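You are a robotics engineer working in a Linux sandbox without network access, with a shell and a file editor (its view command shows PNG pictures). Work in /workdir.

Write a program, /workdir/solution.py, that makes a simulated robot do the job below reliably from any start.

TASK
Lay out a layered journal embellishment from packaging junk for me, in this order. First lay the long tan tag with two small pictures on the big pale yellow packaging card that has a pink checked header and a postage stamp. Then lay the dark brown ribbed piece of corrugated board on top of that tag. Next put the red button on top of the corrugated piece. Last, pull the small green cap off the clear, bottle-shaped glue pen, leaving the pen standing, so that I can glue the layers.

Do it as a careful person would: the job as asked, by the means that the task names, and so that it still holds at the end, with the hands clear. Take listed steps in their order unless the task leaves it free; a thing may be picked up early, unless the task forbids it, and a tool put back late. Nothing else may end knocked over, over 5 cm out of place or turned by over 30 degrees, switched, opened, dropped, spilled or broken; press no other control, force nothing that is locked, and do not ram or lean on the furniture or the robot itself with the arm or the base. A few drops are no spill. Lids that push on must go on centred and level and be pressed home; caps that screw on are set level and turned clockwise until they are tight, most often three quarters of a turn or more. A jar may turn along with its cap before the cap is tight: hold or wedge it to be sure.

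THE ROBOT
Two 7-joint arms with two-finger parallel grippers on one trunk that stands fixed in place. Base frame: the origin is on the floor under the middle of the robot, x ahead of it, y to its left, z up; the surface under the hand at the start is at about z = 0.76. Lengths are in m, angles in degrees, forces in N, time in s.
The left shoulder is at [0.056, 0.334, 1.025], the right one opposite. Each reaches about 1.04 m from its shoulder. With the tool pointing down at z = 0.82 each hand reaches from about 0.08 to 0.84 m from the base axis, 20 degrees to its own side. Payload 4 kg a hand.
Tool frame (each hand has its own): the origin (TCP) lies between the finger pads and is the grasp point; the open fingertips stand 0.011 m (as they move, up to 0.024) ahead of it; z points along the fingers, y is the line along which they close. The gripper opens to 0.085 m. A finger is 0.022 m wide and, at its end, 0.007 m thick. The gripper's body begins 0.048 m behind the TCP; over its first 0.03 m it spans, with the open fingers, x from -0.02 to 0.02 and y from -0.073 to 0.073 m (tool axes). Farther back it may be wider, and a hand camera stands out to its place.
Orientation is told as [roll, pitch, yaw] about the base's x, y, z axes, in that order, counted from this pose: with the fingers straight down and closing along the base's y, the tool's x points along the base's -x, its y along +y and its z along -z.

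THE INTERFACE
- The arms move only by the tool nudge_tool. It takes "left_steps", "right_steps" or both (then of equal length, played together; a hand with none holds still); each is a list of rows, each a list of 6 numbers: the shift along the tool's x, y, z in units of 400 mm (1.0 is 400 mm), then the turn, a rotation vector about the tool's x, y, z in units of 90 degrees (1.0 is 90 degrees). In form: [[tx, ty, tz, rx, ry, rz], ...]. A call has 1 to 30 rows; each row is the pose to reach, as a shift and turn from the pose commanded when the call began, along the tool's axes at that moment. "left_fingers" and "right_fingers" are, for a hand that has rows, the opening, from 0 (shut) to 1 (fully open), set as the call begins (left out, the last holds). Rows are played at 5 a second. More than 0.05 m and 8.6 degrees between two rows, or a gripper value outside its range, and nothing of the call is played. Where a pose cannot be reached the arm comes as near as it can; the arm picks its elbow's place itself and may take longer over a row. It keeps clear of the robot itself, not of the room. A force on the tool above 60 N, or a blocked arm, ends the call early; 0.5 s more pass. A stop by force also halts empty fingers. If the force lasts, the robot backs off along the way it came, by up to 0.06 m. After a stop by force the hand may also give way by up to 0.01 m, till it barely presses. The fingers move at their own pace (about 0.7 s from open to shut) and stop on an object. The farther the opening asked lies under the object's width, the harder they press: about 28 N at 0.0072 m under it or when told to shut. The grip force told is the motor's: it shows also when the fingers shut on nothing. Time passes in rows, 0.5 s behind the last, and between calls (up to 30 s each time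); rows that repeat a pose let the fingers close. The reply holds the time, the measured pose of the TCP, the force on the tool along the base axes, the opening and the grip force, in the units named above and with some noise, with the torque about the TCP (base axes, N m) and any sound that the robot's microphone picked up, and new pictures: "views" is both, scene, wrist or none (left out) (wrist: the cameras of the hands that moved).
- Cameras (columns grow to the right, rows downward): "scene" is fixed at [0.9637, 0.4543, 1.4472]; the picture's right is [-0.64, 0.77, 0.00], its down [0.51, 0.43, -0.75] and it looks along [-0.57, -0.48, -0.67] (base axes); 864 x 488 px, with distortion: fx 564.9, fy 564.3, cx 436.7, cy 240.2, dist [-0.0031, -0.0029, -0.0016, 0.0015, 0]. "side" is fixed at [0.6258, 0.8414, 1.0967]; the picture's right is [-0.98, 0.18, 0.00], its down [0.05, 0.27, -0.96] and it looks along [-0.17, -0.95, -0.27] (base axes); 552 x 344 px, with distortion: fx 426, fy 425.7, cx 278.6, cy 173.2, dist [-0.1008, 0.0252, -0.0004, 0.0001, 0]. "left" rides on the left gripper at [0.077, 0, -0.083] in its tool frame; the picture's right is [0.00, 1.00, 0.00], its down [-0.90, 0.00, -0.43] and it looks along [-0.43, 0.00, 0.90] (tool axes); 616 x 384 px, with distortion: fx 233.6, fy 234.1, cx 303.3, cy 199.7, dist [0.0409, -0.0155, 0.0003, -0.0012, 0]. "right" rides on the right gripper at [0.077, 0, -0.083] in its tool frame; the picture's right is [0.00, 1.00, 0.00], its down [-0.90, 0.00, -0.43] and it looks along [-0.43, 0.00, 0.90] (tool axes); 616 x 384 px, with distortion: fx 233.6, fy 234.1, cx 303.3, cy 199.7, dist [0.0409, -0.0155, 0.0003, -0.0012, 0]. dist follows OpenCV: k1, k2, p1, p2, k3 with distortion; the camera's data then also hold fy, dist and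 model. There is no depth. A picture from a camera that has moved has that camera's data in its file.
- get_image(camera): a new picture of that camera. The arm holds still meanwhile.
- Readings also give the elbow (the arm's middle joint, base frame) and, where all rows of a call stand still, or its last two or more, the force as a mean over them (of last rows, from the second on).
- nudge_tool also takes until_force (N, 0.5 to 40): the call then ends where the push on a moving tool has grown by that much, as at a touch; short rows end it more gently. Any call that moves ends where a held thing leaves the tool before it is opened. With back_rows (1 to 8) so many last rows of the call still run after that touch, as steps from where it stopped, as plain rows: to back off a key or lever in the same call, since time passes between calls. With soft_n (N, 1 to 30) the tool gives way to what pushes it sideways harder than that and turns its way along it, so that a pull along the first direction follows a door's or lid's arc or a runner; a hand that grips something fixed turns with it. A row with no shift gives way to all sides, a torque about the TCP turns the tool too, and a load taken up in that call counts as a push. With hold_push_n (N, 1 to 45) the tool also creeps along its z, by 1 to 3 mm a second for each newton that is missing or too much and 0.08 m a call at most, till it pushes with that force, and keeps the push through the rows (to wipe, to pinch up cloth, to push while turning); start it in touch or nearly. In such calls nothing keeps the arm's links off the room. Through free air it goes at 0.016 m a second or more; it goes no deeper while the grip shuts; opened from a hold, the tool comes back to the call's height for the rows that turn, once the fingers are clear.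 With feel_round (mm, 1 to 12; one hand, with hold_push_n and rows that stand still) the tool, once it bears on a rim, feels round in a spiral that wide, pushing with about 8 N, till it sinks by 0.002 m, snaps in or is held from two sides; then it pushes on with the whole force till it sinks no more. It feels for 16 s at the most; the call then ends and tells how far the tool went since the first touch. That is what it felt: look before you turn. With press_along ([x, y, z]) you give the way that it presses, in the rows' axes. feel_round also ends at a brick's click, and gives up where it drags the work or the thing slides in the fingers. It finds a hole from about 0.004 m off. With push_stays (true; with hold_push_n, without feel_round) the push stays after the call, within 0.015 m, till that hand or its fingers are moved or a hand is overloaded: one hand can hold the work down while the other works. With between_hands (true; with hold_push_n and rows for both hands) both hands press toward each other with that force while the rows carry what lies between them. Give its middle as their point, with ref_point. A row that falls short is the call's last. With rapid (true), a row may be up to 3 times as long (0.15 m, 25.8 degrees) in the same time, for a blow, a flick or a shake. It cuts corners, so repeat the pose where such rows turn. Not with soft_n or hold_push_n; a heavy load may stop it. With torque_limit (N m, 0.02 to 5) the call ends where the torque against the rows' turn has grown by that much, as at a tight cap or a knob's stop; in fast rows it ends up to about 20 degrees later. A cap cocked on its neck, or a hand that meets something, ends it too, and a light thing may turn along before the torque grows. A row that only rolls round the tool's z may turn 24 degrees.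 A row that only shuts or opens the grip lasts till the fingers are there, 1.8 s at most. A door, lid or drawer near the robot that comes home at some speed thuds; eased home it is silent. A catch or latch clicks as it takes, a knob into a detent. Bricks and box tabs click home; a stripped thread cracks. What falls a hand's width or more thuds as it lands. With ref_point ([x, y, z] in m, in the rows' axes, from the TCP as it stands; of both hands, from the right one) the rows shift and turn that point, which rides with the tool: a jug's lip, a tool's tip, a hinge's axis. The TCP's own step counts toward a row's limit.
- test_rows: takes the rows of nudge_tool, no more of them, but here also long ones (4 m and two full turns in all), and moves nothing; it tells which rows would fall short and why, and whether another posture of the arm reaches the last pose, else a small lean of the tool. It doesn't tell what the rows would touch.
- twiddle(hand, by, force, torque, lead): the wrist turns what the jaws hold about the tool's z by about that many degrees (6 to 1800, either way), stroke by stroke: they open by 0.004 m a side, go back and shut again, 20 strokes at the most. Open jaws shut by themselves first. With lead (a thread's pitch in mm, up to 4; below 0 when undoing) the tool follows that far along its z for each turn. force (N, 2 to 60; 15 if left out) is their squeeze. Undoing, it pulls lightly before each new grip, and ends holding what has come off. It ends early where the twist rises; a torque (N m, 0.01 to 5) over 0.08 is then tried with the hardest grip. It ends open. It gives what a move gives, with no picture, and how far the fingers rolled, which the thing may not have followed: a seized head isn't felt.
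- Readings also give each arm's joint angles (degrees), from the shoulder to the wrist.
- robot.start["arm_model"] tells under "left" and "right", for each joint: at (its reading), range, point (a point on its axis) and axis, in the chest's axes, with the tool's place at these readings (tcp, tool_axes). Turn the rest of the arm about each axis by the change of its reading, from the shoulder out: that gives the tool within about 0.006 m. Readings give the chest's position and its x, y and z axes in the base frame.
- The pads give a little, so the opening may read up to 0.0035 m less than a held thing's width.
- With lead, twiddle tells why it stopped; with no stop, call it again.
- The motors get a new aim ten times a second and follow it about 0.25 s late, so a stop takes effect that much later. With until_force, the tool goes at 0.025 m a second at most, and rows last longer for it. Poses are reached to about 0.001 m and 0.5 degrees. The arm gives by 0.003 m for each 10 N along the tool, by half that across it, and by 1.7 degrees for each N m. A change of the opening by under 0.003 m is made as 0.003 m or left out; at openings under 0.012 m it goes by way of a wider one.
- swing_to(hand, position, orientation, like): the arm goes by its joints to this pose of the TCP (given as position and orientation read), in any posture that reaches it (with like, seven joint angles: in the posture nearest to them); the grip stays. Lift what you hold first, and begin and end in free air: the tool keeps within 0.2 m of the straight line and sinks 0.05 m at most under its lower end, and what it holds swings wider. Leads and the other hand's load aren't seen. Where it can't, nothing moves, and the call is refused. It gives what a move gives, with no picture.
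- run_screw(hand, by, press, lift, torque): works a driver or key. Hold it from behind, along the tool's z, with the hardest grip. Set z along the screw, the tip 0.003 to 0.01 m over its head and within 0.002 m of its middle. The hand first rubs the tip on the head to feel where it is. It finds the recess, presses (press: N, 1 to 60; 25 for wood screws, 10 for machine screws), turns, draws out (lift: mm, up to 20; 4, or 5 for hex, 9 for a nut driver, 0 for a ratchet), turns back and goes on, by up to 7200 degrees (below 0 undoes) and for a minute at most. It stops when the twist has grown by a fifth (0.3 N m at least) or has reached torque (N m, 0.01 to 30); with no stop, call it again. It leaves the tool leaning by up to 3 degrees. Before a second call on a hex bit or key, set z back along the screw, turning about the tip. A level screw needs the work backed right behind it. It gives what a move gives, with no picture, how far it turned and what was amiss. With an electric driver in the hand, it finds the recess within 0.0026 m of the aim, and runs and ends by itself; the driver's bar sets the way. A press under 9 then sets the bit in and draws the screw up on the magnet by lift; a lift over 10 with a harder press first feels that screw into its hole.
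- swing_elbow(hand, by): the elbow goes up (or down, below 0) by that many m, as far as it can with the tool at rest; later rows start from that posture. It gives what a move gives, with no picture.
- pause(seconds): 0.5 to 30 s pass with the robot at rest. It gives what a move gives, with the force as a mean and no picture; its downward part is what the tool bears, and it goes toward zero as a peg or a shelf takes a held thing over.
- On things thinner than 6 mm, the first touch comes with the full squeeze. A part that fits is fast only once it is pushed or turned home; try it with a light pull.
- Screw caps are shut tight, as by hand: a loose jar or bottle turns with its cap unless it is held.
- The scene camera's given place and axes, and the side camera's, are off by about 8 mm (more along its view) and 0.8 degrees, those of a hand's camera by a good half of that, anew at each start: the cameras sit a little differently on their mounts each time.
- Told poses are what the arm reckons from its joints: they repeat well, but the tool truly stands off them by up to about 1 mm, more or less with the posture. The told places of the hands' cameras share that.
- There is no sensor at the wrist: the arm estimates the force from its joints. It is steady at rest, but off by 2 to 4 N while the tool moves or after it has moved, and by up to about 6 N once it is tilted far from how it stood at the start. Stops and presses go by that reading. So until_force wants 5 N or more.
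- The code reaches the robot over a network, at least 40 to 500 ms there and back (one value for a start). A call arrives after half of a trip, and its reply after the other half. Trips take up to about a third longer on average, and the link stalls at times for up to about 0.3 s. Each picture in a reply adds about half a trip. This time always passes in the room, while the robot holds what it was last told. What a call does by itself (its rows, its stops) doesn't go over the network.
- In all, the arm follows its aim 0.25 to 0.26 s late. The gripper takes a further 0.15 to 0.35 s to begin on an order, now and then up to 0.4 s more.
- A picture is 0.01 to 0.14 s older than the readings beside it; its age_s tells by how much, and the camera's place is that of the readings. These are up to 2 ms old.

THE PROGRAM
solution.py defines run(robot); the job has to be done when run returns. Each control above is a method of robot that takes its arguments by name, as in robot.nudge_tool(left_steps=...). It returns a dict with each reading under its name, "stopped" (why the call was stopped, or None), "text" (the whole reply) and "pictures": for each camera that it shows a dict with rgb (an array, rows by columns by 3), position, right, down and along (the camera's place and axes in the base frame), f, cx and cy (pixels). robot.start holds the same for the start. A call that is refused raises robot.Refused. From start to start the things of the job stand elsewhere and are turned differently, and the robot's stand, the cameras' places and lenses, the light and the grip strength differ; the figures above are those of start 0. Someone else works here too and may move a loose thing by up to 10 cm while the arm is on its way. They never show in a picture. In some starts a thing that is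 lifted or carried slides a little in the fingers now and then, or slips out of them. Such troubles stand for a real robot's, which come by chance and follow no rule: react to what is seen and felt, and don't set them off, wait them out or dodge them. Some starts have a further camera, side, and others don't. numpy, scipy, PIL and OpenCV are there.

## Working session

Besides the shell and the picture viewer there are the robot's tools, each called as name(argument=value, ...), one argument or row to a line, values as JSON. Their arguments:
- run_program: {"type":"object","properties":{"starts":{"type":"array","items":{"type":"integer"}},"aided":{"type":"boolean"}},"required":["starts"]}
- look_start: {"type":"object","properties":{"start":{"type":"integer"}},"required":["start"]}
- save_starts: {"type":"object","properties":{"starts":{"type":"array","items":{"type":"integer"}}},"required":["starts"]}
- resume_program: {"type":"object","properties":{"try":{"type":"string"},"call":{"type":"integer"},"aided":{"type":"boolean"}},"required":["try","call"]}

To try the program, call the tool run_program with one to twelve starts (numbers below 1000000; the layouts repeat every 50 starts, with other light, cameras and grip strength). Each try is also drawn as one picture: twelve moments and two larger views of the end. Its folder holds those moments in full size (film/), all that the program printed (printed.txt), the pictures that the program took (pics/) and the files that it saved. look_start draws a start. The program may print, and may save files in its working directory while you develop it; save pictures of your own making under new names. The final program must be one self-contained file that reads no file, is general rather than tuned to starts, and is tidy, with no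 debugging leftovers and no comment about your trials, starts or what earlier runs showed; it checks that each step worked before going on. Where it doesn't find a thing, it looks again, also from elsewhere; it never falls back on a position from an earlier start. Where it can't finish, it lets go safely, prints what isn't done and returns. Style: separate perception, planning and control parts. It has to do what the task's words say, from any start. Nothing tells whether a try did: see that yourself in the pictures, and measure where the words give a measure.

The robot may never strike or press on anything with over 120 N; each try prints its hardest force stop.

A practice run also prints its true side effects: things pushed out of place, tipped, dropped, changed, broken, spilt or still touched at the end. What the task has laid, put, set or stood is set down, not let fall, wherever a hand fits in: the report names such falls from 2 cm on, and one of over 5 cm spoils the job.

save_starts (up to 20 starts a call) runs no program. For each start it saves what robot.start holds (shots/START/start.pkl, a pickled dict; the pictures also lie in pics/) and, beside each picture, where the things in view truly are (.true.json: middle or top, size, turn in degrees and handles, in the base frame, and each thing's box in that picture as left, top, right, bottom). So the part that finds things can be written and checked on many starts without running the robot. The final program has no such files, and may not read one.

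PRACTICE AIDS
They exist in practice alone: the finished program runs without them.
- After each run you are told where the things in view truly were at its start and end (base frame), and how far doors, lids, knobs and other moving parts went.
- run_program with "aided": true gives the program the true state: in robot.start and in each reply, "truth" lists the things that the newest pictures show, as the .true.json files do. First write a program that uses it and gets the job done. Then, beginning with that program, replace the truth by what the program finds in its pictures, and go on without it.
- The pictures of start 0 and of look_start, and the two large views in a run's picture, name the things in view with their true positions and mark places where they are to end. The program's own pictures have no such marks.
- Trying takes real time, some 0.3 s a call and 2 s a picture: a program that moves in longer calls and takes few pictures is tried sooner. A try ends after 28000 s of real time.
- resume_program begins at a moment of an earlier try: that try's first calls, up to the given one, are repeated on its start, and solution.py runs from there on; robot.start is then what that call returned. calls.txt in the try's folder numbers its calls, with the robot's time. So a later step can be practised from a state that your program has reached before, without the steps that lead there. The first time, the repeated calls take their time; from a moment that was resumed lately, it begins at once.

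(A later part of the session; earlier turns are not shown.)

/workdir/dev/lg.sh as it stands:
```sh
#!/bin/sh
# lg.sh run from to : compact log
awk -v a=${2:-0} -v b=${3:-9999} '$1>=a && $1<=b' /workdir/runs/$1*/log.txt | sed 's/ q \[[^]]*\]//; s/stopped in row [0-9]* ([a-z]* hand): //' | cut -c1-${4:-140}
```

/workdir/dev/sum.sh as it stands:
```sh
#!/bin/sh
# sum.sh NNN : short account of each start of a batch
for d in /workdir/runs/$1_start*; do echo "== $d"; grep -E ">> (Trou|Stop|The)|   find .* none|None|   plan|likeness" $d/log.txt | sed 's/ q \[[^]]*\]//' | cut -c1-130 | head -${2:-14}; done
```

```bash
cd /workdir; cat src/b_camera.py src/c_things.py
```

```text
# ======================================================================================================================
# Perception: cameras
# ======================================================================================================================

class View:
    """A picture of a hand's camera. `mount` corrects the camera's told place: a shift and a turn in its own axes."""

    def __init__(self, picture, hand, opening, mount):
        self.picture, self.hand, self.opening = picture, hand, opening
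        self.rgb = np.asarray(picture["rgb"], np.uint8)
        told = np.array([picture["right"], picture["down"], picture["along"]], float).T
        self.axes = told @ Rotation.from_rotvec(mount[3:], degrees=True).as_matrix()
        self.position = np.asarray(picture["position"], float) + told @ mount[:3]
        self.matrix = np.array([[picture["f"], 0, picture["cx"]],
                                [0, picture.get("fy", picture["f"]), picture["cy"]], [0, 0, 1.0]])
        self.distortion = np.asarray(picture.get("dist", np.zeros(5)), float)

    def remounted(self, mount):
        return View(self.picture, self.hand, self.opening, mount)

    def pixels(self, points):
        """Where these points show; those outside the lens's field get a place outside the picture."""
        local = (np.asarray(points) - self.position) @ self.axes
        x, y = (np.clip(local[..., k] / np.maximum(local[..., 2], 1e-6), -5, 5) for k in (0, 1))
        k1, k2, p1, p2, k3 = self.distortion
        r2 = np.minimum(x * x + y * y, 3.0)
        radial = 1 + r2 * (k1 + r2 * (k2 + r2 * k3))
        bent = np.stack([x * radial + 2 * p1 * x * y + p2 * (r2 + 2 * x * x),
                         y * radial + p1 * (r2 + 2 * y * y) + 2 * p2 * x * y], -1)
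        return bent * np.diag(self.matrix)[:2] + self.matrix[:2, 2]

    def rays(self, pixels):
        flat = cv2.undistortPoints(np.asarray(pixels, float).reshape(-1, 1, 2), self.matrix, self.distortion)[:, 0]
        rays = np.c_[flat, np.ones(len(flat))] @ self.axes.T
        return rays / np.linalg.norm(rays, axis=1, keepdims=True)

    def on_plane(self, pixels, z):
        rays = self.rays(pixels)
        return self.position + rays * ((z - self.position[2]) / rays[:, 2:])

    @cached_property
    def unhidden(self):
        """The pixels that the hand's own fingers leave free."""
        free = np.zeros(self.rgb.shape[:2], np.uint8)
        free[3:-3, 3:-3] = 1
        inner, tip = self.opening / 2 - 0.002, tip_length(self.opening) + 0.002
        finger = [(0.013, inner, tip), (0.013, inner + 0.013, tip), (0.013, inner, -0.035), (0.016, inner + 0.024, -0.03)]
        links = [(0.02, inner + 0.002, -0.025), (0.02, inner + 0.032, -0.025), (0.02, 0.012, -0.055), (0.02, 0.076, -0.055)]
        for solid, side in product((finger, links), (-1, 1)):
            corners = np.array([(face * x, side * y, z) for x, y, z in solid for face in (-1, 1)])
            outline = self.pixels(self.hand.position + corners @ tool_axes(self.hand.angles).T)
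            cv2.fillConvexPoly(free, cv2.convexHull(np.int32(outline)), 0)
        return free

    @cached_property
    def table_tone(self):
        """Redness, yellowness and brightness of the pale table top in this picture's light."""
        pixels = np.argwhere(self.unhidden)[::7, ::-1]
        rgb = cv2.blur(self.rgb, (3, 3))[pixels[:, 1], pixels[:, 0]]
        tone, (x, y, _) = tones(rgb), self.on_plane(pixels, TABLE).T
        pale = (np.abs(tone[:, 0] - 0.09) < 0.12) & (np.abs(tone[:, 1] - 0.08) < 0.1) & (tone[:, 2] > 4.3)
        on_table = pale & (self.rays(pixels)[:, 2] < 0) & (0.4 < x) & (x < 1.0) & (np.abs(y) < 0.7)
        pale = on_table if on_table.sum() > 400 else pale
        for chosen in (pale & (rgb.max(axis=1) < 250), pale):
            if chosen.sum() > 200:
                return np.array([*np.median(tone[chosen, :2], axis=0), np.median(tone[pale, 2])])
        return np.median(tone, axis=0)


def tones(rgb):
    """Redness, yellowness and brightness on a log scale, on which a change of light only adds a constant."""
    red, green, blue = np.moveaxis(np.log(np.asarray(rgb, np.float32) + 4), -1, 0)
    return np.stack([red - green, green - blue, green], -1)


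class Plan:
    """A view redrawn from straight above, for things that lie at height z. Rows run along x, columns along y."""

    def __init__(self, view, centre, reach, z=TABLE, cell=0.001):
        self.view, self.z, self.cell = view, z, cell
        self.origin = np.asarray(centre[:2], float) - reach
        size = np.int32(np.round(2 * np.broadcast_to(reach, 2) / cell)) + 1
        self.points = self.places(np.stack(np.meshgrid(np.arange(size[1]), np.arange(size[0])), -1))
        source = view.pixels(self.points).astype(np.float32)
        self.rgb = cv2.remap(cv2.GaussianBlur(view.rgb, (0, 0), 0.7), source, None, cv2.INTER_LINEAR)
        self.seen = cv2.remap(view.unhidden, source, None, cv2.INTER_NEAREST) > 0

    def places(self, cells):
        """The points of cells given as (column, row)."""
        flat = self.origin + np.asarray(cells, float)[..., ::-1] * self.cell
        return np.concatenate([flat, np.full(flat.shape[:-1] + (1,), self.z)], -1)

    def sample(self, layer, points):
        """A layer's values at a table of points; zero outside the plan."""
        cells = ((points[..., :2] - self.origin) / self.cell)[..., ::-1]
        return cv2.remap(layer.astype(np.float32), cells.astype(np.float32), None, cv2.INTER_LINEAR)

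    @cached_property
    def colour(self):
        """How much redder, yellower and darker each cell is than the table would be there, shadows allowed for."""
        red, yellow, light = np.moveaxis(tones(self.rgb) - self.view.table_tone, -1, 0).astype(np.float32)
        red = np.where(self.rgb[..., 0] > 251, np.maximum(red, 0), red)
        yellow = np.where(self.rgb[..., 1] > 251, np.maximum(yellow + 0.04, 0), yellow)
        ground = np.float32(self.seen & (np.abs(red) < 0.045) & (np.abs(yellow - 0.09) < 0.14) & (light > -0.6))
        spread = 0.015 / self.cell
        lit = cv2.GaussianBlur(ground * (light - 0.45 * yellow), (0, 0), spread)
        return red, yellow, lit / (cv2.GaussianBlur(ground, (0, 0), spread) + 0.002) - light


def grain(plan):
    """The fine pattern of a plan, freed of shading and contrast."""
    grey = cv2.GaussianBlur(np.log(plan.rgb.mean(axis=2) + 8), (0, 0), 1.0)
    fine = grey - cv2.GaussianBlur(grey, (0, 0), 6)
    spread = np.sqrt(cv2.GaussianBlur(fine * fine, (0, 0), 8)) + 0.01
    return np.clip(128 + 50 * fine / spread, 0, 255).astype(np.uint8)


def shared_spots(first, second):
    """The pixels of two plans' views that show the same spots."""
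    both = cv2.erode(np.uint8(first.seen & second.seen), np.ones((51, 51), np.uint8))
    a, b = grain(first), grain(second)
    spots = cv2.goodFeaturesToTrack(a, 300, 0.03, 10, mask=both, blockSize=11)
    if spots is None:
        return [], []
    there, found, _ = cv2.calcOpticalFlowPyrLK(a, b, spots, None, winSize=(31, 31), maxLevel=2)
    back, _, _ = cv2.calcOpticalFlowPyrLK(b, a, there, None, winSize=(31, 31), maxLevel=2)
    good = (found[:, 0] > 0) & (np.linalg.norm(back - spots, axis=2)[:, 0] < 0.3)
    good &= np.linalg.norm(there - spots, axis=2)[:, 0] < 30
    return first.view.pixels(first.places(spots[good, 0])), second.view.pixels(second.places(there[good, 0]))


def fit_mount(views, centre):
    """The camera's offset from its told place that makes these views of the table agree, and how many spots do."""
    usual = np.array([0.004] * 3 + [0.5] * 3)

    def gaps(trial):
        return np.concatenate([a.remounted(trial).on_plane(p, TABLE) - b.remounted(trial).on_plane(q, TABLE)
                               for a, b, p, q in pairs])[:, :2]

    def cost(scaled, tolerance):
        errors = gaps(scaled * usual) / tolerance
        squares = np.sum(errors ** 2, axis=1, keepdims=True) + 1e-9
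        return np.r_[(errors * np.sqrt(np.log1p(squares) / squares)).ravel(), 2 * scaled]

    mount = np.zeros(6)
    for tolerances in ((0.003, 0.001), (0.001,), (0.0005,)):
        plans = [Plan(view.remounted(mount), centre, 0.22) for view in views]
        pairs = [(a.view, b.view, *shared_spots(a, b)) for a, b in combinations(plans, 2)]
        pairs = [pair for pair in pairs if len(pair[2])]
        if not pairs:
            return mount, 0
        for tolerance in tolerances:
            mount = least_squares(cost, mount / usual, args=(tolerance,), xtol=1e-3).x * usual
    return mount, int(np.sum(np.linalg.norm(gaps(mount), axis=1) < 0.001))


# ======================================================================================================================
# Perception: things
# ======================================================================================================================

def ramp(value, low, high):
    """-1 at `low`, rising to 1 at `high`."""
    return np.clip(2 * (value - low) / (high - low) - 1, -1, 1)


def is_red(red, yellow, dark):
    return np.minimum.reduce([ramp(red, 0.2, 0.42), ramp(yellow, -0.1, 0.0), ramp(dark, 1.9, 1.5)])


def is_brown(red, yellow, dark):
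    return np.minimum.reduce([ramp(dark, 0.42, 0.62), ramp(yellow, 0.04, 0.14), ramp(red, 0.32, 0.22)])


def is_tan(red, yellow, dark):
    """Dark cells count neither way, since the piece and the button may lie on the tag."""
    tan = np.minimum.reduce([ramp(red + yellow + 0.3 * dark, 0.21, 0.35), ramp(red, 0.24, 0.17), ramp(red, -0.05, 0.02)])
    return tan * (1 - ramp(dark, 0.5, 0.7)) / 2


def is_yellow(red, yellow, dark):
    """Warmer cells count neither way, since the other layers may lie on the card."""
    pale = np.minimum(ramp(yellow, 0.05, 0.14), ramp(red, -0.12, -0.06))
    return pale * (1 - ramp(red + 0.3 * dark, 0.05, 0.12)) / 2


def is_green(red, yellow, dark):
    return np.minimum(ramp(red, -0.2, -0.4), ramp(yellow, -0.04, 0.04))


def box(x_from, x_to, y_from, y_to):
    return np.array([(x_from, y_from), (x_to, y_from), (x_to, y_to), (x_from, y_to)])


def disc(radius):
    return radius * np.array([heading(angle)[:2] for angle in range(0, 360, 30)])


# A flat thing: its outline about its middle (anticlockwise), the patches in it that have other colours, its thickness,
# the test for its colour, how much its face must show that colour and its surroundings must not, and its possible turns.
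Shape = namedtuple("Shape", "name outline patches thickness colour least_shown least_contrast turns")

TAG_HALF_LENGTH, TAG_HALF_WIDTH = 0.071, 0.0312
CARD_HALF_LENGTH, CARD_HALF_WIDTH = 0.095, 0.0625  # of the yellow part
TAG = Shape("tag", box(-TAG_HALF_LENGTH, TAG_HALF_LENGTH, -TAG_HALF_WIDTH, TAG_HALF_WIDTH),
            [box(-0.02, 0.016, -0.023, 0.012), box(0.026, 0.07, -0.023, 0.012), box(0.036, 0.07, 0.012, 0.029)],
            0.001, is_tan, 0.35, 0.45, range(0, 360, 6))
CARD = Shape("card", box(-CARD_HALF_LENGTH, CARD_HALF_LENGTH, -CARD_HALF_WIDTH, CARD_HALF_WIDTH), [],
             0.002, is_yellow, 0.4, 0.45, range(-90, 90, 4))
PIECE = Shape("corrugated piece", np.array([(-0.041, -0.0237), (0.0495, -0.009), (0.052, 0.0088), (-0.034, 0.0228)]), [],
              0.0025, is_brown, 0.6, 0.6, range(0, 360, 8))
BUTTON = Shape("red button", disc(0.008), [], 0.0025, is_red, 0.7, 0.75, [0])
CAP = Shape("cap", disc(0.0055), [], 0.0065, is_green, 0.7, 0.5, [0])  # once it is on the table, standing or lying
CAP_HALF_LENGTH, CAP_HEIGHT = 0.0095, 0.11  # the height is that of its middle while it is on the pen
CAP_PROFILE = [(-1, 0.0068), (-0.2, 0.0064), (0.3, 0.0053), (0.75, 0.0035), (1, 0.0015)]  # radii from base to tip


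class Place(namedtuple("Place", "centre angle")):
    """Where a flat thing lies: its middle, at the height of what bears it, and the direction of its x axis."""

    def carry(self, points):
        """Points of the thing's own frame in the base frame."""
        return self.centre + points[..., :1] * heading(self.angle) + points[..., 1:2] * heading(self.angle + 90)

    def local(self, point):
        return np.array([(point - self.centre) @ heading(self.angle + turn) for turn in (0, 90)])


class Upright(Place):
    """Where the cap stands on its base."""


def stencils(shape, angle, cell):
    """Masks of the thing's plain face, of its patches and of a band round it, as they lie in a plan."""
    band = int(round(0.01 / cell))
    radius = int(np.linalg.norm(shape.outline, axis=1).max() / cell) + band + 2

    def drawn(polygons):
        mask = np.zeros((2 * radius + 1,) * 2, np.uint8)
        for polygon in polygons:
            corners = Place(np.zeros(3), angle).carry(polygon)[:, 1::-1] / cell + radius
            cv2.fillPoly(mask, [np.int32(np.round(corners * 16))], 1, shift=4)
        return mask

    whole, patches = drawn([shape.outline]), drawn(shape.patches)
    gap = cv2.distanceTransform(1 - whole, cv2.DIST_L2, 3)
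    return np.float32(cv2.erode(whole, None) > patches), np.float32(patches), np.float32((gap > 0.002 / cell - 0.1) & (gap <= band))


def match_shape(plan, shape, edge, least_seen):
    """The place in the plan that agrees best with the thing's form and colour, and how well; or None."""
    usable = plan.seen & (plan.points[..., 0] > edge + 0.001)
    fit, seen = np.float32(shape.colour(*plan.colour) * usable), np.float32(usable)
    best, cell, angle = 0.0, None, None
    for turn in shape.turns:
        face, patches, band = stencils(shape, turn, plan.cell)
        weights = face / face.sum() - 0.7 * band / band.sum() - 0.2 * patches / max(patches.sum(), 1)
        scores = cv2.filter2D(fit, -1, weights, borderType=cv2.BORDER_CONSTANT)
        scores -= 0.35 * cv2.filter2D(seen, -1, np.abs(weights), borderType=cv2.BORDER_CONSTANT)
        _, score, _, peak = cv2.minMaxLoc(scores)
        if score > best:
            best, cell, angle = score, peak, turn
    if cell is None:
        return None
    face, _, band = stencils(shape, angle, plan.cell)
    size = len(face)
    fit, seen, on_table = (np.pad(layer, size // 2)[cell[1]:cell[1] + size, cell[0]:cell[0] + size]
                           for layer in (fit, seen, np.float32(plan.points[..., 0] > edge)))
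    face_seen, band_seen = np.sum(face * seen), np.sum(band * seen)
    if face_seen < max(least_seen * np.sum(face * on_table), 0.3 * face.sum()):
        return None
    if band_seen < 0.8 * least_seen * np.sum(band * on_table) or np.sum(band * fit) > -shape.least_contrast * band_seen:
        return None
    agreeing, against = np.sum(face * np.maximum(fit, 0)), np.sum(face * np.maximum(-fit, 0))
    if agreeing < shape.least_shown * face_seen or against > 0.2 * agreeing:
        return None
    return best, Place(at_height(plan.places(cell), plan.z - shape.thickness), float(angle))


def fit_outline(view, shape, place, edge):
    """Moves a rough place till the thing's outline lies on the edges that the view shows."""
    plan = Plan(view, place.centre, np.linalg.norm(shape.outline, axis=1).max() + 0.02, place.centre[2] + shape.thickness)
    ends = np.roll(shape.outline, -1, axis=0)
    spots, normals = [], []
    for start, end in zip(shape.outline, ends):
        length = np.linalg.norm(end - start)
        parts = int(np.ceil(length / 0.004))
        spots += [start + (end - start) * (k + 0.5) / parts for k in range(parts)]
        normals += [np.array([end[1] - start[1], start[0] - end[0]]) / length] * parts
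    spots, normals = np.array(spots), np.array(normals)
    ink = tones(cv2.GaussianBlur(plan.rgb.astype(np.float32), (0, 0), 0.8)) @ (1, 1, -1)
    usable = plan.seen & (plan.points[..., 0] > edge + 0.001)
    levers = np.c_[normals, spots[:, 0] * normals[:, 1] - spots[:, 1] * normals[:, 0]]
    for span in (0.006, 0.004, 0.003):
        offsets = np.arange(-span, span + 1e-6, 0.00025)
        probes = place.carry(spots[:, None] + offsets[:, None] * normals[:, None])
        drop = -np.gradient(plan.sample(ink, probes), axis=1) * 4
        drop *= plan.sample(usable, probes).min(axis=1, keepdims=True) > 0.99
        peak = drop.max(axis=1, keepdims=True)
        crest = np.maximum(drop - 0.7 * peak, 0) + 1e-9
        shifts = crest @ offsets / crest.sum(axis=1)
        trust = np.clip(peak[:, 0] / 0.04, 0, 1) ** 2
        step = np.zeros(3)
        for _ in range(6):
            weights = trust / (1 + ((levers @ step - shifts) / 0.001) ** 2)
            step = np.linalg.solve(levers.T * weights @ levers + np.diag([0.1, 0.1, 1e-4]), levers.T @ (weights * shifts))
        place = Place(place.carry(step[:2]), place.angle + np.degrees(step[2]))
    return place


def middle_and_area(polygon):
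    moments = cv2.moments(polygon)
    return np.array([moments["m10"], moments["m01"]], np.float32) / moments["m00"], moments["m00"]


def fit_cap(view, rough):
    """The place that gives the cap its silhouette: it stands, or lies with its tip in the direction of the angle."""
    plan = Plan(view, rough.centre, 0.018, rough.centre[2] + CAP.thickness, 0.0004)
    solid = np.array([(*spot, along * CAP_HALF_LENGTH) for along, radius in CAP_PROFILE for spot in disc(radius)])

    def hull(points):
        return cv2.convexHull(np.float32((points - rough.centre)[:, :2] * 1000))[:, 0]

    outline = hull(plan.points[is_green(*plan.colour) > 0])
    middle, area = middle_and_area(outline)
    fits = []
    for kind, angle in [(Upright, 0)] + [(Place, angle) for angle in range(0, 360, 5)]:
        axes = np.eye(3) if kind is Upright else np.array([heading(angle + 90), UP, heading(angle)])
        points = rough.centre + (CAP_HALF_LENGTH if kind is Upright else CAP.thickness) * UP + solid @ axes
        model = hull(view.on_plane(view.pixels(points), plan.z))
        model_middle, model_area = middle_and_area(model)
        model = np.float32((model - model_middle) * np.sqrt(area / model_area))
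        overlap, _ = cv2.intersectConvexConvex(outline - middle, model)
        fits.append((overlap, kind(rough.centre + at_height(middle - model_middle, 0) / 1000, angle)))
    return max(fits, key=lambda fit: fit[0])[1]


def find_flat(views, shape, edge, near=None, reach=0.27, least_seen=0.85):
    """Where the thing lies within `reach` of a point, or else of the cameras; None if no view shows enough of it."""
    size = np.linalg.norm(shape.outline, axis=1).max()
    cell = float(np.interp(size, [0.01, 0.05, 0.11], [0.0013, 0.002, 0.004]))
    matches = []
    for view in views:
        centre = at_height(view.position, TABLE) if near is None else near
        plan = Plan(view, centre, reach + size + 0.01, centre[2] + shape.thickness, cell)
        matches += [(*match, view) for match in [match_shape(plan, shape, edge, least_seen)] if match]
    if not matches:
        return None
    _, rough, view = max(matches, key=lambda match: match[0])
    return fit_cap(view, rough) if shape is CAP else fit_outline(view, shape, rough, edge)


def find_table_edge(views):
    """The x of the table's near edge, which runs along y: there the pale top ends and the floor shows."""
    steps = 0
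    for view in views:
        plan = Plan(view, (0.35, view.position[1]), np.array([0.2, 0.3]))
        red, yellow, dark = plan.colour
        bare = np.minimum(ramp(np.abs(red) + np.abs(yellow), 0.3, 0.06), ramp(dark, 0.9, 0.2))
        steps = steps + np.sum((bare[3:] - bare[:-3]) * (plan.seen[3:] & plan.seen[:-3]), axis=1)
    if steps.max() < 150:
        return None
    return float(plan.origin[0] + plan.cell * (1.5 + np.average(np.arange(len(steps)),
                                                                 weights=np.maximum(steps - 0.7 * steps.max(), 0))))


class TableMap:
    """Which parts of the table have been seen bare."""
    CENTRE, REACH, CELL = np.array([0.55, 0.0]), np.array([0.4, 0.7]), 0.002

    def __init__(self, edge):
        self.edge, self.origin = edge, self.CENTRE - self.REACH
        self.bare = np.zeros(np.int32(np.round(2 * self.REACH / self.CELL)) + 1, bool)

    def update(self, view):
        plan = Plan(view, self.CENTRE, self.REACH, cell=self.CELL)
        red, yellow, dark = (cv2.medianBlur(layer.astype(np.float32), 3) for layer in plan.colour)
        steep = np.linalg.norm(plan.points - view.position, axis=2) < 2 * (view.position[2] - TABLE)
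        fresh = plan.seen & steep
        self.bare[fresh] = ((np.abs(red) < 0.1) & (np.abs(yellow) < 0.1) & (dark < 0.4))[fresh]

    def clearance(self, without=()):
        """A function that gives the distance from points to the nearest thing, leaving out these (shape, place) pairs."""
        free = np.uint8(self.bare)
        for shape, place in without:
            corners = np.int32(np.round((place.carry(shape.outline)[:, 1::-1] - self.origin[::-1]) / self.CELL))
            cv2.fillPoly(free, [corners], 1)
            cv2.polylines(free, [corners], True, 1, 6)
        rim = int((self.edge + 0.004 - self.origin[0]) / self.CELL)
        free[:rim] = 1
        gaps = cv2.distanceTransform(free, cv2.DIST_L2, 5) * self.CELL

        def gap_at(points):
            cells = np.int32((points[..., :2] - self.origin) / self.CELL + 0.5)
            return gaps[np.clip(cells[..., 0], 0, gaps.shape[0] - 1), np.clip(cells[..., 1], 0, gaps.shape[1] - 1)]

        return gap_at


def green_spots(view):
    """The bright green patches in a view, each as its ray and its apparent width in radians."""
    red, yellow, light = np.moveaxis(tones(cv2.GaussianBlur(view.rgb, (0, 0), 0.7)) - view.table_tone, -1, 0)
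    green = np.uint8((red < -0.38) & (yellow > 0.06) & (light > -1.1)) & view.unhidden
    _, labels, stats, middles = cv2.connectedComponentsWithStats(cv2.morphologyEx(green, cv2.MORPH_CLOSE, None))
    spots = []
    for label, (stat, middle) in enumerate(zip(stats, middles)):
        if label and stat[cv2.CC_STAT_AREA] >= 25 and np.percentile(light[labels == label], 75) > -0.75:
            ray = view.rays(middle)[0]
            spots.append((ray, np.sqrt(stat[cv2.CC_STAT_AREA] * (ray @ view.axes[:, 2]) ** 3) / view.matrix[0, 0]))
    return spots


def find_cap(views):
    """The middle of the green cap on the standing pen, from the two views that fix it best; or None."""
    best, cap = 0.0, None
    sights = [(view.position, *spot) for view in views for spot in green_spots(view)]
    for pair in combinations(sights, 2):
        spread = np.linalg.norm(np.cross(pair[0][1], pair[1][1]))
        if spread < 0.18 or np.linalg.norm(pair[0][0] - pair[1][0]) < 0.04:
            continue
        across = [np.eye(3) - np.outer(ray, ray) for _, ray, _ in pair]
        point = np.linalg.solve(sum(across), sum(m @ origin for m, (origin, _, _) in zip(across, pair)))
        miss = np.linalg.norm(across[0] @ (point - pair[0][0]))
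        sized = all(0.009 < width * (point - origin) @ ray < 0.021 for origin, ray, width in pair)
        if sized and miss < 0.004 and abs(point[2] - TABLE - CAP_HEIGHT) < 0.015 and spread / (miss + 0.002) > best:
            best, cap = spread / (miss + 0.002), point
    return cap


def shows_green_at(view, point):
    offset = point - view.position
    return any(np.linalg.norm(np.cross(ray, offset)) < 0.008 for ray, _ in green_spots(view))


def likeness(first, second, foot, top):
    """How alike two views from about one place show an upright thing between these points, from -1 to 1."""
    across = heading(bearing(foot - first.position) + 90) * np.linspace(-0.022, 0.022, 44)[:, None]
    points = np.linspace(foot, top, 100)[:, None] + across
    a, b = (cv2.remap(view.rgb, view.pixels(points).astype(np.float32), None, cv2.INTER_AREA) for view in (first, second))
    return float(cv2.matchTemplate(b, a[4:-4, 6:-6], cv2.TM_CCOEFF_NORMED).max())
```

```bash
cd /workdir; grep -n ">>" runs/028_start15/log.txt; ls runs/028_start15; cat dev/lib.py | head -60
```

```text
24: 26 >> Done: looking over the table.
90: 77 >> Done: laying the tag on the card.
112: 93 >> Trouble: the left hand was stopped: stopped in row 6 (left hand): the held thing left the tool; the commanded pose is now the measured one.
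129:108 >> Trouble: something is under the fingers.
149:125 >> Trouble: the fingers did not get hold of the corrugated piece.
168:142 >> Trouble: the fingers did not get hold of the corrugated piece.
184:157 >> Trouble: something is under the fingers.
190:162 >> Stopped: something is under the fingers. Not done: laying the corrugated piece on the tag; putting the red button on the piece; pulling the cap off the glue pen; setting the cap down; checking the layers and clearing the hands.
calls.txt
film
film.png
log.txt
pics
printed.txt
solution.py
views.pkl
import pickle,sys,json,time,glob
exec(''.join(open(f).read() for f in sorted(glob.glob('/workdir/src/[a-z]_*.py'))))
sys.path.insert(0,'/workdir/dev'); from mont import mont
np.set_printoptions(precision=4,suppress=True,linewidth=200)
NAMES={'tag':'finished kraft tag','card':'cream hang card with a checked header','corrugated piece':'piece of inked corrugated board','red button':'red button'}
def true_place(shape,T):
    t=T.get(NAMES[shape.name])
    if t is None: return None
    c=np.array(t['centre']); a=t['yaw']
    if shape is TAG: return Place(Place(c,a).carry(np.array([-0.003,-0.002])),a-0.7)
    if shape is PIECE: return Place(Place(c,a+78).carry(np.array([-0.0003,-0.0068])),a+78)
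    if shape is CARD: return Place(Place(c,a+90).carry(np.array([-0.011,0])),a+90)
    return Place(c,0)
def err(shape,p,t):
    return np.r_[t.local(at_height(p.centre,t.centre[2]))*1000,0 if shape is BUTTON else wrap(p.angle-t.angle,0,180 if shape is CARD else 360)]
def start_views(s):
    S=pickle.load(open(f'/workdir/shots/{s}/start.pkl','rb'))
    T={t['name']:t for c in('scene','left','right') for t in json.load(open(f'/workdir/shots/{s}/pics/000_{c}.true.json'))['things']}
    return [View(S['pictures'][h],Pose(np.array(S[h+'_position']),np.array(S[h+'_orientation'])),0.0853,np.zeros(6)) for h in('left','right')],T

def run_views(folder):
    """views of a debug run by call number"""
    import re
    V=pickle.load(open(folder+'/views.pkl','rb')); out={}
    files=sorted(f for f in glob.glob(folder+'/pics/*.png') if not f.split('/')[-1].startswith('000'))
    last={d['side']:d['mount'] for d in V}
    for d,f in zip(V,files):
        pic=dict(d['pic']); pic['rgb']=cv2.imread(f)[...,::-1].copy()
        v=View(pic,Pose(*d['hand']),d['opening'],last[d['side']]); v.T=d['T']; v.file=f; v.n=d['n']; v.side=d['side']; out[d['n']]=v
    return out
def show_plan(plan,shape=None,places=(),scale=2):
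    im=plan.rgb[...,::-1].copy(); im[~plan.seen]//=3
    ims=[im]
    if shape is not None:
        f=shape.colour(*plan.colour)*plan.seen
        ims.append(cv2.cvtColor(np.uint8(127+127*f),cv2.COLOR_GRAY2BGR))
    out=[]
    for im in ims:
        im=cv2.resize(im,None,fx=scale,fy=scale,interpolation=cv2.INTER_NEAREST)
        for p,c in zip(places,[(0,0,255),(0,255,0),(255,0,0)]):
            if p is None: continue
            pts=((p.carry(shape.outline)[:,:2]-plan.origin)/plan.cell+0.5)[:,::-1]*scale
            cv2.polylines(im,[np.int32(pts*16)],True,c,1,cv2.LINE_AA,4)
        out.append(im[::-1,::-1])
    return np.hstack(out)
```

```bash
cd /workdir; dev/lg.sh 028_start15 77 165 170
```

```text
 77    find card 0.04 [0.771, 0.095, 0.76] 5 err [2.4, -1.5] -0.4
 77 >> Done: laying the tag on the card.
 78 t196 move<travel<look_over l [0.4593, 0.1277, 0.9182] [0, 0, 153] Fz -1.1 w 0.0853 0.2 
 79    find corrugated piece 0.14 [0.499, 0.107, 0.76] 203 err [-1.1, 2.4] 0.4
 80 t199 move<travel<look_over l [0.7154, 0.1068, 0.9149] [0, 2, 161] Fz 1.1 w 0.0853 0.1 
 81    find tag 0.14 [0.761, 0.092, 0.762] 7 err [-4.2, 1.9] -0.1
 82 t203 move<travel<hover l [0.4979, 0.1073, 0.8104] [0, 0, -157] Fz 1.7 w 0.0853 0.2 
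 83    find corrugated piece 0.04 [0.499, 0.107, 0.76] 203 err [-1.8, 2.8] 0.4
 84 t205 set_fingers<hover<pick l [0.4979, 0.1073, 0.8108] [0, 0, -157] Fz 1.5 w 0.0525 0.0 
 85 t207 touch_down<pick<stack l [0.4998, 0.1061, 0.7887] [0, 0, -157] Fz 1.5 w 0.0525 0.0 
 86 t209 touch_down<pick<stack l [0.5, 0.1064, 0.7805] [0, 0, -156] Fz 1.2 w 0.0525 0.3 the force on the tool changed by as much as was asked; the c
 87 t210 move<pick<stack l [0.4992, 0.1068, 0.7816] [0, 0, -157] Fz -1.4 w 0.0525 0.1 
 88 t212 set_fingers<pick<stack l [0.4994, 0.1068, 0.783] [0, 0, -157] Fz 2.5 w 0.0389 18.8 
 89 t213 move<rise<pick l [0.4992, 0.1065, 0.7998] [0, 0, -157] Fz -1.9 w 0.0389 18.3 
 89       ~ piece of inked [0.499, 0.101, 0.778] 126.0 1 [0.774, 0.781]
 90 t215 move<carry<stack l [0.6024, 0.0724, 0.8] [0, 0, -172] Fz 0.3 w 0.0389 17.9 
 90       ~ piece of inked [0.6, 0.067, 0.778] 110.0 1 [0.775, 0.781]
 91 t217 move<carry<put l [0.7587, 0.0922, 0.8009] [2, 5, -172] Fz 0.3 w 0.0389 18.4 
 91       ~ piece of inked [0.759, 0.086, 0.779] 110.0 5 [0.772, 0.786]
 92 t218 touch_down<put<stack l [0.7588, 0.0936, 0.7936] [2, 4, -172] Fz 1.7 w 0.0389 18.1 
 92       ~ piece of inked [0.759, 0.087, 0.771] 110.0 5 [0.764, 0.778]
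 93 t220 touch_down<put<stack l [0.7596, 0.0927, 0.788] [2, 4, -172] Fz 1.6 w 0.0332 0.0 the held thing left the tool; the commanded pose is now the 
 93       ~ piece of inked [0.76, 0.084, 0.765] 109.0 9 [0.756, 0.774]
 93 >> Trouble: the left hand was stopped: the held thing left the tool; the commanded pose is now the measured one.
 94 t222 recover<attempt<run r [0.3999, -0.4399, 1.0652] [0, 0, -120] Fz -3.1 w 0.0199 0.0 
 94       ~ piece of inked [0.76, 0.085, 0.764] 108.0 2 [0.76, 0.768]
 95 t224 swing<park<recover r [0.4003, -0.4404, 0.9992] [0, 0, -120] Fz -1.9 w 0.0199 0.0 
 96 t226 recover<attempt<run l [0.7554, 0.0935, 0.8533] [2, 4, -172] Fz 0.5 w 0.0332 0.0 
 97 t230 park<recover<attempt l [0.4995, 0.0939, 0.97] [2, 4, -172] Fz -0.4 w 0.0332 0.0 
 98 t236 swing<park<recover l [0.4002, 0.4404, 1.0001] [0, 0, 120] Fz 0.4 w 0.0332 0.0 
 99 t240 move<travel<look_over l [0.7114, 0.1074, 0.9143] [0, 2, 161] Fz 1.3 w 0.0853 0.1 
100    find corrugated piece 0.14 [0.76, 0.089, 0.76] 186 err [-0.5, 3.3] 0.1
101 t242 move<travel<look_over l [0.7147, 0.1041, 0.9155] [0, 2, 161] Fz -0.1 w 0.0853 0.2 
102    find corrugated piece 0.14 [0.76, 0.089, 0.76] 186 err [-0.6, 3.0] 0.1
103 t246 move<travel<hover l [0.7588, 0.0894, 0.8124] [3, 6, -174] Fz -0.4 w 0.0853 0.1 
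104    find corrugated piece 0.04 [0.761, 0.089, 0.76] 186 err [-0.9, 2.5] -0.0
105 t248 set_fingers<hover<pick l [0.7583, 0.0904, 0.8109] [3, 6, -174] Fz 0.0 w 0.0525 0.1 
106 t250 touch_down<pick<set_aside l [0.7591, 0.0897, 0.7889] [2, 5, -174] Fz -0.1 w 0.0525 0.1 
107 t251 touch_down<pick<set_aside l [0.7589, 0.0896, 0.7849] [2, 5, -174] Fz 1.4 w 0.0525 0.5 the force on the tool changed by as much as was asked; the c
108 t253 touch_down<pick<set_aside l [0.7587, 0.0893, 0.7848] [2, 5, -174] Fz 1.3 w 0.0525 0.1 the force on the tool changed by as much as was asked; the c
108 >> Trouble: something is under the fingers.
109 t255 recover<attempt<run r [0.3995, -0.44, 1.0655] [0, 0, -120] Fz 0.1 w 0.0199 0.0 
110 t256 swing<park<recover r [0.3998, -0.4405, 1.0002] [0, 0, -120] Fz -1.1 w 0.0199 0.1 
111 t259 recover<attempt<run l [0.7538, 0.0911, 0.8491] [3, 6, -174] Fz -1.2 w 0.0525 0.0 
112 t262 park<recover<attempt l [0.4994, 0.0914, 0.9707] [3, 6, -174] Fz -1.3 w 0.0525 0.0 
113 t268 swing<park<recover l [0.3996, 0.44, 0.9996] [0, 0, 120] Fz 0.0 w 0.0525 0.0 
114 t272 move<travel<look_over l [0.7152, 0.1054, 0.9147] [0, 2, 161] Fz 1.3 w 0.0853 0.0 
115    find corrugated piece 0.14 [0.76, 0.089, 0.76] 186 err [-1.2, 3.2] 0.0
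116 t274 move<travel<look_over l [0.7139, 0.1053, 0.9166] [0, 2, 161] Fz -1.1 w 0.0853 0.1 
117    find corrugated piece 0.14 [0.76, 0.089, 0.76] 186 err [-1.2, 3.1] 0.1
118 t278 move<travel<hover l [0.758, 0.0893, 0.8107] [2, 4, -174] Fz 0.1 w 0.0853 0.0 
119    find corrugated piece 0.04 [0.76, 0.089, 0.76] 186 err [-1.1, 3.2] 0.0
120 t280 set_fingers<hover<pick l [0.758, 0.0893, 0.8104] [2, 5, -174] Fz 0.2 w 0.0525 0.1 
121 t282 touch_down<pick<set_aside l [0.7585, 0.0891, 0.7883] [2, 5, -174] Fz 1.6 w 0.0525 0.0 
122 t284 touch_down<pick<set_aside l [0.7585, 0.089, 0.7843] [2, 5, -174] Fz 3.1 w 0.0525 0.2 the force on the tool changed by as much as was asked; the c
123 t285 touch_down<pick<set_aside l [0.7582, 0.0888, 0.7842] [2, 5, -174] Fz 2.2 w 0.0525 0.1 the force on the tool changed by as much as was asked; the c
124 t286 move<pick<set_aside l [0.7592, 0.0889, 0.7848] [2, 4, -174] Fz -0.2 w 0.0525 0.1 
125 t288 set_fingers<pick<set_aside l [0.7589, 0.089, 0.7878] [3, 4, -174] Fz 2.1 w 0.0336 0.0 
125       ~ finished kraft [0.767, 0.087, 0.763] 8.0 1 [0.761, 0.765]
125       ~ piece of inked [0.76, 0.077, 0.763] 109.0 2 [0.759, 0.767]
125 >> Trouble: the fingers did not get hold of the corrugated piece.
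126 t290 recover<attempt<run r [0.3996, -0.4404, 1.0657] [0, 0, -120] Fz -2.5 w 0.0199 0.2 
127 t292 swing<park<recover r [0.3999, -0.4397, 1.0004] [0, 0, -120] Fz -0.9 w 0.0199 0.1 
128 t294 recover<attempt<run l [0.7548, 0.0916, 0.8501] [2, 4, -174] Fz 0.2 w 0.0332 0.1 
129 t298 park<recover<attempt l [0.4999, 0.0918, 0.9704] [2, 5, -174] Fz 0.0 w 0.0332 0.1 
130 t303 swing<park<recover l [0.3995, 0.4398, 0.9996] [0, 0, 120] Fz -0.1 w 0.0332 0.0 
131 t308 move<travel<look_over l [0.7133, 0.1039, 0.9162] [0, 2, 160] Fz -0.9 w 0.0853 0.1 
132    find corrugated piece 0.14 [0.76, 0.08, 0.76] 187 err [-0.4, 2.5] -0.4
133 t310 move<travel<look_over l [0.7145, 0.0969, 0.9158] [0, 2, 160] Fz -1.3 w 0.0853 0.0 
134    find corrugated piece 0.14 [0.76, 0.081, 0.76] 187 err [-0.4, 2.1] -0.5
135 t314 move<travel<hover l [0.7577, 0.0815, 0.8106] [3, 5, -174] Fz 0.5 w 0.0853 0.1 
136    find corrugated piece 0.04 [0.76, 0.081, 0.76] 186 err [-0.3, 2.2] -0.6
137 t316 set_fingers<hover<pick l [0.7574, 0.0816, 0.8103] [3, 5, -174] Fz 0.6 w 0.0525 0.1 
138 t317 touch_down<pick<set_aside l [0.758, 0.0814, 0.7888] [3, 5, -174] Fz 2.0 w 0.0525 0.0 
139 t319 touch_down<pick<set_aside l [0.7582, 0.0815, 0.7847] [3, 5, -174] Fz 2.6 w 0.0525 0.1 the force on the tool changed by as much as was asked; the c
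140 t321 touch_down<pick<set_aside l [0.7581, 0.0813, 0.7847] [3, 5, -174] Fz 2.4 w 0.0525 0.2 the force on the tool changed by as much as was asked; the c
141 t322 move<pick<set_aside l [0.7579, 0.0808, 0.7856] [2, 6, -174] Fz 0.3 w 0.0525 0.0 
142 t323 set_fingers<pick<set_aside l [0.7584, 0.0811, 0.7871] [2, 6, -174] Fz 2.2 w 0.0336 0.7 
142       ~ finished kraft [0.768, 0.084, 0.763] 8.0 1 [0.76, 0.765]
142 >> Trouble: the fingers did not get hold of the corrugated piece.
143 t325 recover<attempt<run r [0.3998, -0.4402, 1.0656] [0, 0, -120] Fz -2.2 w 0.0199 0.1 
144 t327 swing<park<recover r [0.3998, -0.4393, 0.9993] [0, 0, -120] Fz -0.5 w 0.0199 0.1 
145 t329 recover<attempt<run l [0.7533, 0.0835, 0.8501] [2, 6, -174] Fz 0.4 w 0.0332 0.0 
146 t332 park<recover<attempt l [0.4998, 0.0846, 0.9704] [2, 6, -174] Fz -0.3 w 0.0332 0.0 
147 t338 swing<park<recover l [0.3997, 0.4401, 0.9998] [0, 0, 120] Fz 0.6 w 0.0332 0.0 
148 t343 move<travel<look_over l [0.7149, 0.0978, 0.9144] [0, 2, 160] Fz -0.6 w 0.0848 0.1 
149    find corrugated piece 0.14 [0.76, 0.077, 0.76] 187 err [-0.5, 3.5] -0.4
150 t345 move<travel<look_over l [0.7145, 0.0939, 0.9165] [0, 2, 160] Fz -0.8 w 0.0848 0.1 
151    find corrugated piece 0.14 [0.76, 0.078, 0.76] 187 err [-0.4, 3.0] -0.5
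152 t349 move<travel<hover l [0.758, 0.079, 0.8103] [2, 6, -174] Fz -0.4 w 0.0848 0.1 
153    find corrugated piece 0.04 [0.76, 0.078, 0.76] 186 err [-0.6, 3.3] -0.6
154 t351 set_fingers<hover<pick l [0.7581, 0.0791, 0.8102] [2, 6, -174] Fz -0.2 w 0.0521 0.0 
155 t352 touch_down<pick<set_aside l [0.7581, 0.0781, 0.7886] [3, 5, -174] Fz 1.3 w 0.0521 0.1 
156 t354 touch_down<pick<set_aside l [0.7584, 0.0779, 0.7849] [3, 5, -174] Fz 2.2 w 0.0521 0.2 the force on the tool changed by as much as was asked; the c
157 t356 touch_down<pick<set_aside l [0.7583, 0.0777, 0.7849] [3, 5, -174] Fz 1.6 w 0.0521 0.4 the force on the tool changed by as much as was asked; the c
157 >> Trouble: something is under the fingers.
158 t358 recover<attempt<run r [0.4001, -0.4397, 1.065] [0, 0, -120] Fz -2.8 w 0.0199 0.1 
159 t359 swing<park<recover r [0.4002, -0.44, 0.9999] [0, 0, -120] Fz 0.5 w 0.0199 0.0 
160 t362 recover<attempt<run l [0.7533, 0.0801, 0.8494] [3, 5, -174] Fz -1.1 w 0.0521 0.0 
161 t365 park<recover<attempt l [0.4997, 0.0797, 0.9696] [3, 6, -174] Fz 0.3 w 0.0521 0.1 
162 t371 swing<park<recover l [0.3995, 0.4399, 0.9996] [0, 0, 120] Fz 0.2 w 0.0521 0.1 
162 >> Stopped: something is under the fingers. Not done: laying the corrugated piece on the tag; putting the red button on the piece; pulling the cap off the glue pen; s
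```

View /workdir/runs/028_start15/film.png

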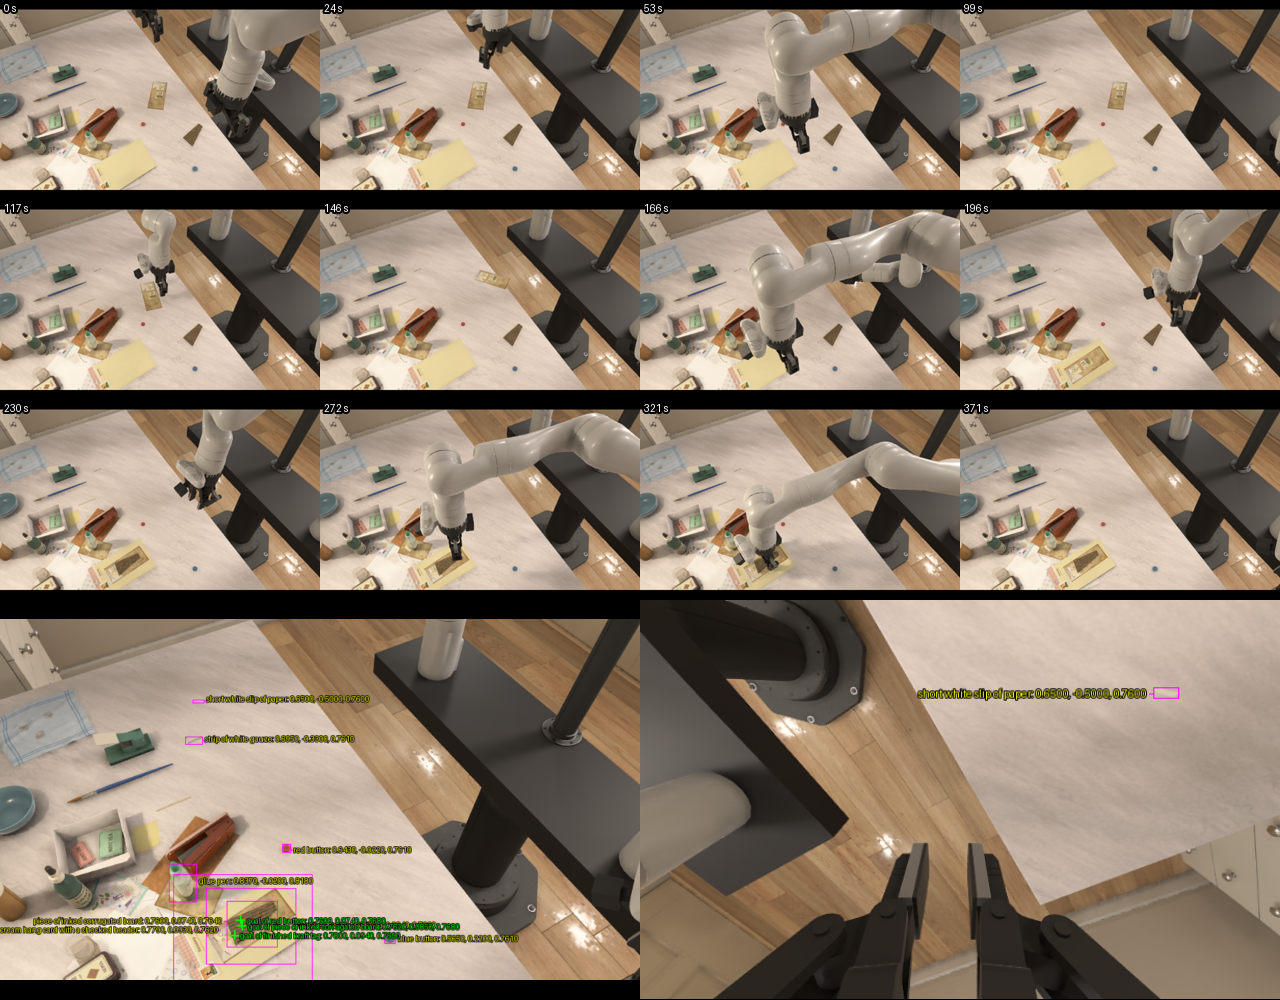

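```bash
cd /workdir; cat dev/e12.py; cat dev/sub.py; dev/sum.sh 028 30 | grep -v plan | cut -c1-120
```

```text
_tl=tag_landing; OFF=[(-0.06,0.0,0),(-0.115,0.01,15),(-0.03,0.04,-10)]
def tag_landing(card):
    e,d=_tl(card)
    if OFF: e=e+OFF[0][0]*heading(d)+OFF[0][1]*heading(d+90); d=d+OFF[0][2]
    return e,d
_gt=Job.grip_tag
def _g(self):
    if getattr(self,'n',0) and OFF: OFF.pop(0)
    self.n=1; print('GRIP; card',_T[_NAMES['card']]['centre'],_T[_NAMES['card']]['yaw']); return _gt(self)
Job.grip_tag=_g
def run(robot):
    _note(robot.start); _n[0]=0
    job=Job(robot); job.attempt(job.survey); job.attempt(job.lay_tag,tries=8)
def sub(p,pairs):
    p='/workdir/'+p; s=open(p).read()
    for a,b in pairs:
        assert s.count(a)==1,(p,a,s.count(a))
        s=s.replace(a,b)
    open(p,'w').write(s)
== /workdir/runs/028_start11
114 >> Trouble: the left hand fell short: stopped in row 4 (left hand): the held thing left the tool; the commanded pose
171    likeness 0.8469537496566772
== /workdir/runs/028_start12
 43    find tag 0.14 none
134    find corrugated piece 0.14 none
165    likeness 0.9709372520446777
== /workdir/runs/028_start13
103    find red button 0.04 none
103 >> Trouble: the red button is no longer where it was.
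155 >> Trouble: the right hand did not get down: stopped in row 5 (right hand): the held thing left the tool; the comman
162    likeness 0.9545132517814636
== /workdir/runs/028_start14
109    find red button 0.04 none
109 >> Trouble: the red button is no longer where it was.
168    likeness 0.9325408339500427
== /workdir/runs/028_start15
 93 >> Trouble: the left hand was stopped: stopped in row 6 (left hand): the held thing left the tool; the commanded pos
108 >> Trouble: something is under the fingers.
125 >> Trouble: the fingers did not get hold of the corrugated piece.
142 >> Trouble: the fingers did not get hold of the corrugated piece.
157 >> Trouble: something is under the fingers.
162 >> Stopped: something is under the fingers. Not done: laying the corrugated piece on the tag; putting the red button
== /workdir/runs/028_start16
164    likeness 0.9860432744026184
== /workdir/runs/028_start17
157 >> Trouble: the left hand fell short: stopped in row 12 (left hand): the held thing left the tool; the commanded pos
241    likeness 0.9651146531105042
== /workdir/runs/028_start18
264    likeness 0.9587637186050415
== /workdir/runs/028_start19
117 >> Trouble: the left hand fell short: stopped in row 5 (left hand): the held thing left the tool; the commanded pose
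176    likeness 0.982719898223877
== /workdir/runs/028_start20
163    likeness 0.9682852029800415
```

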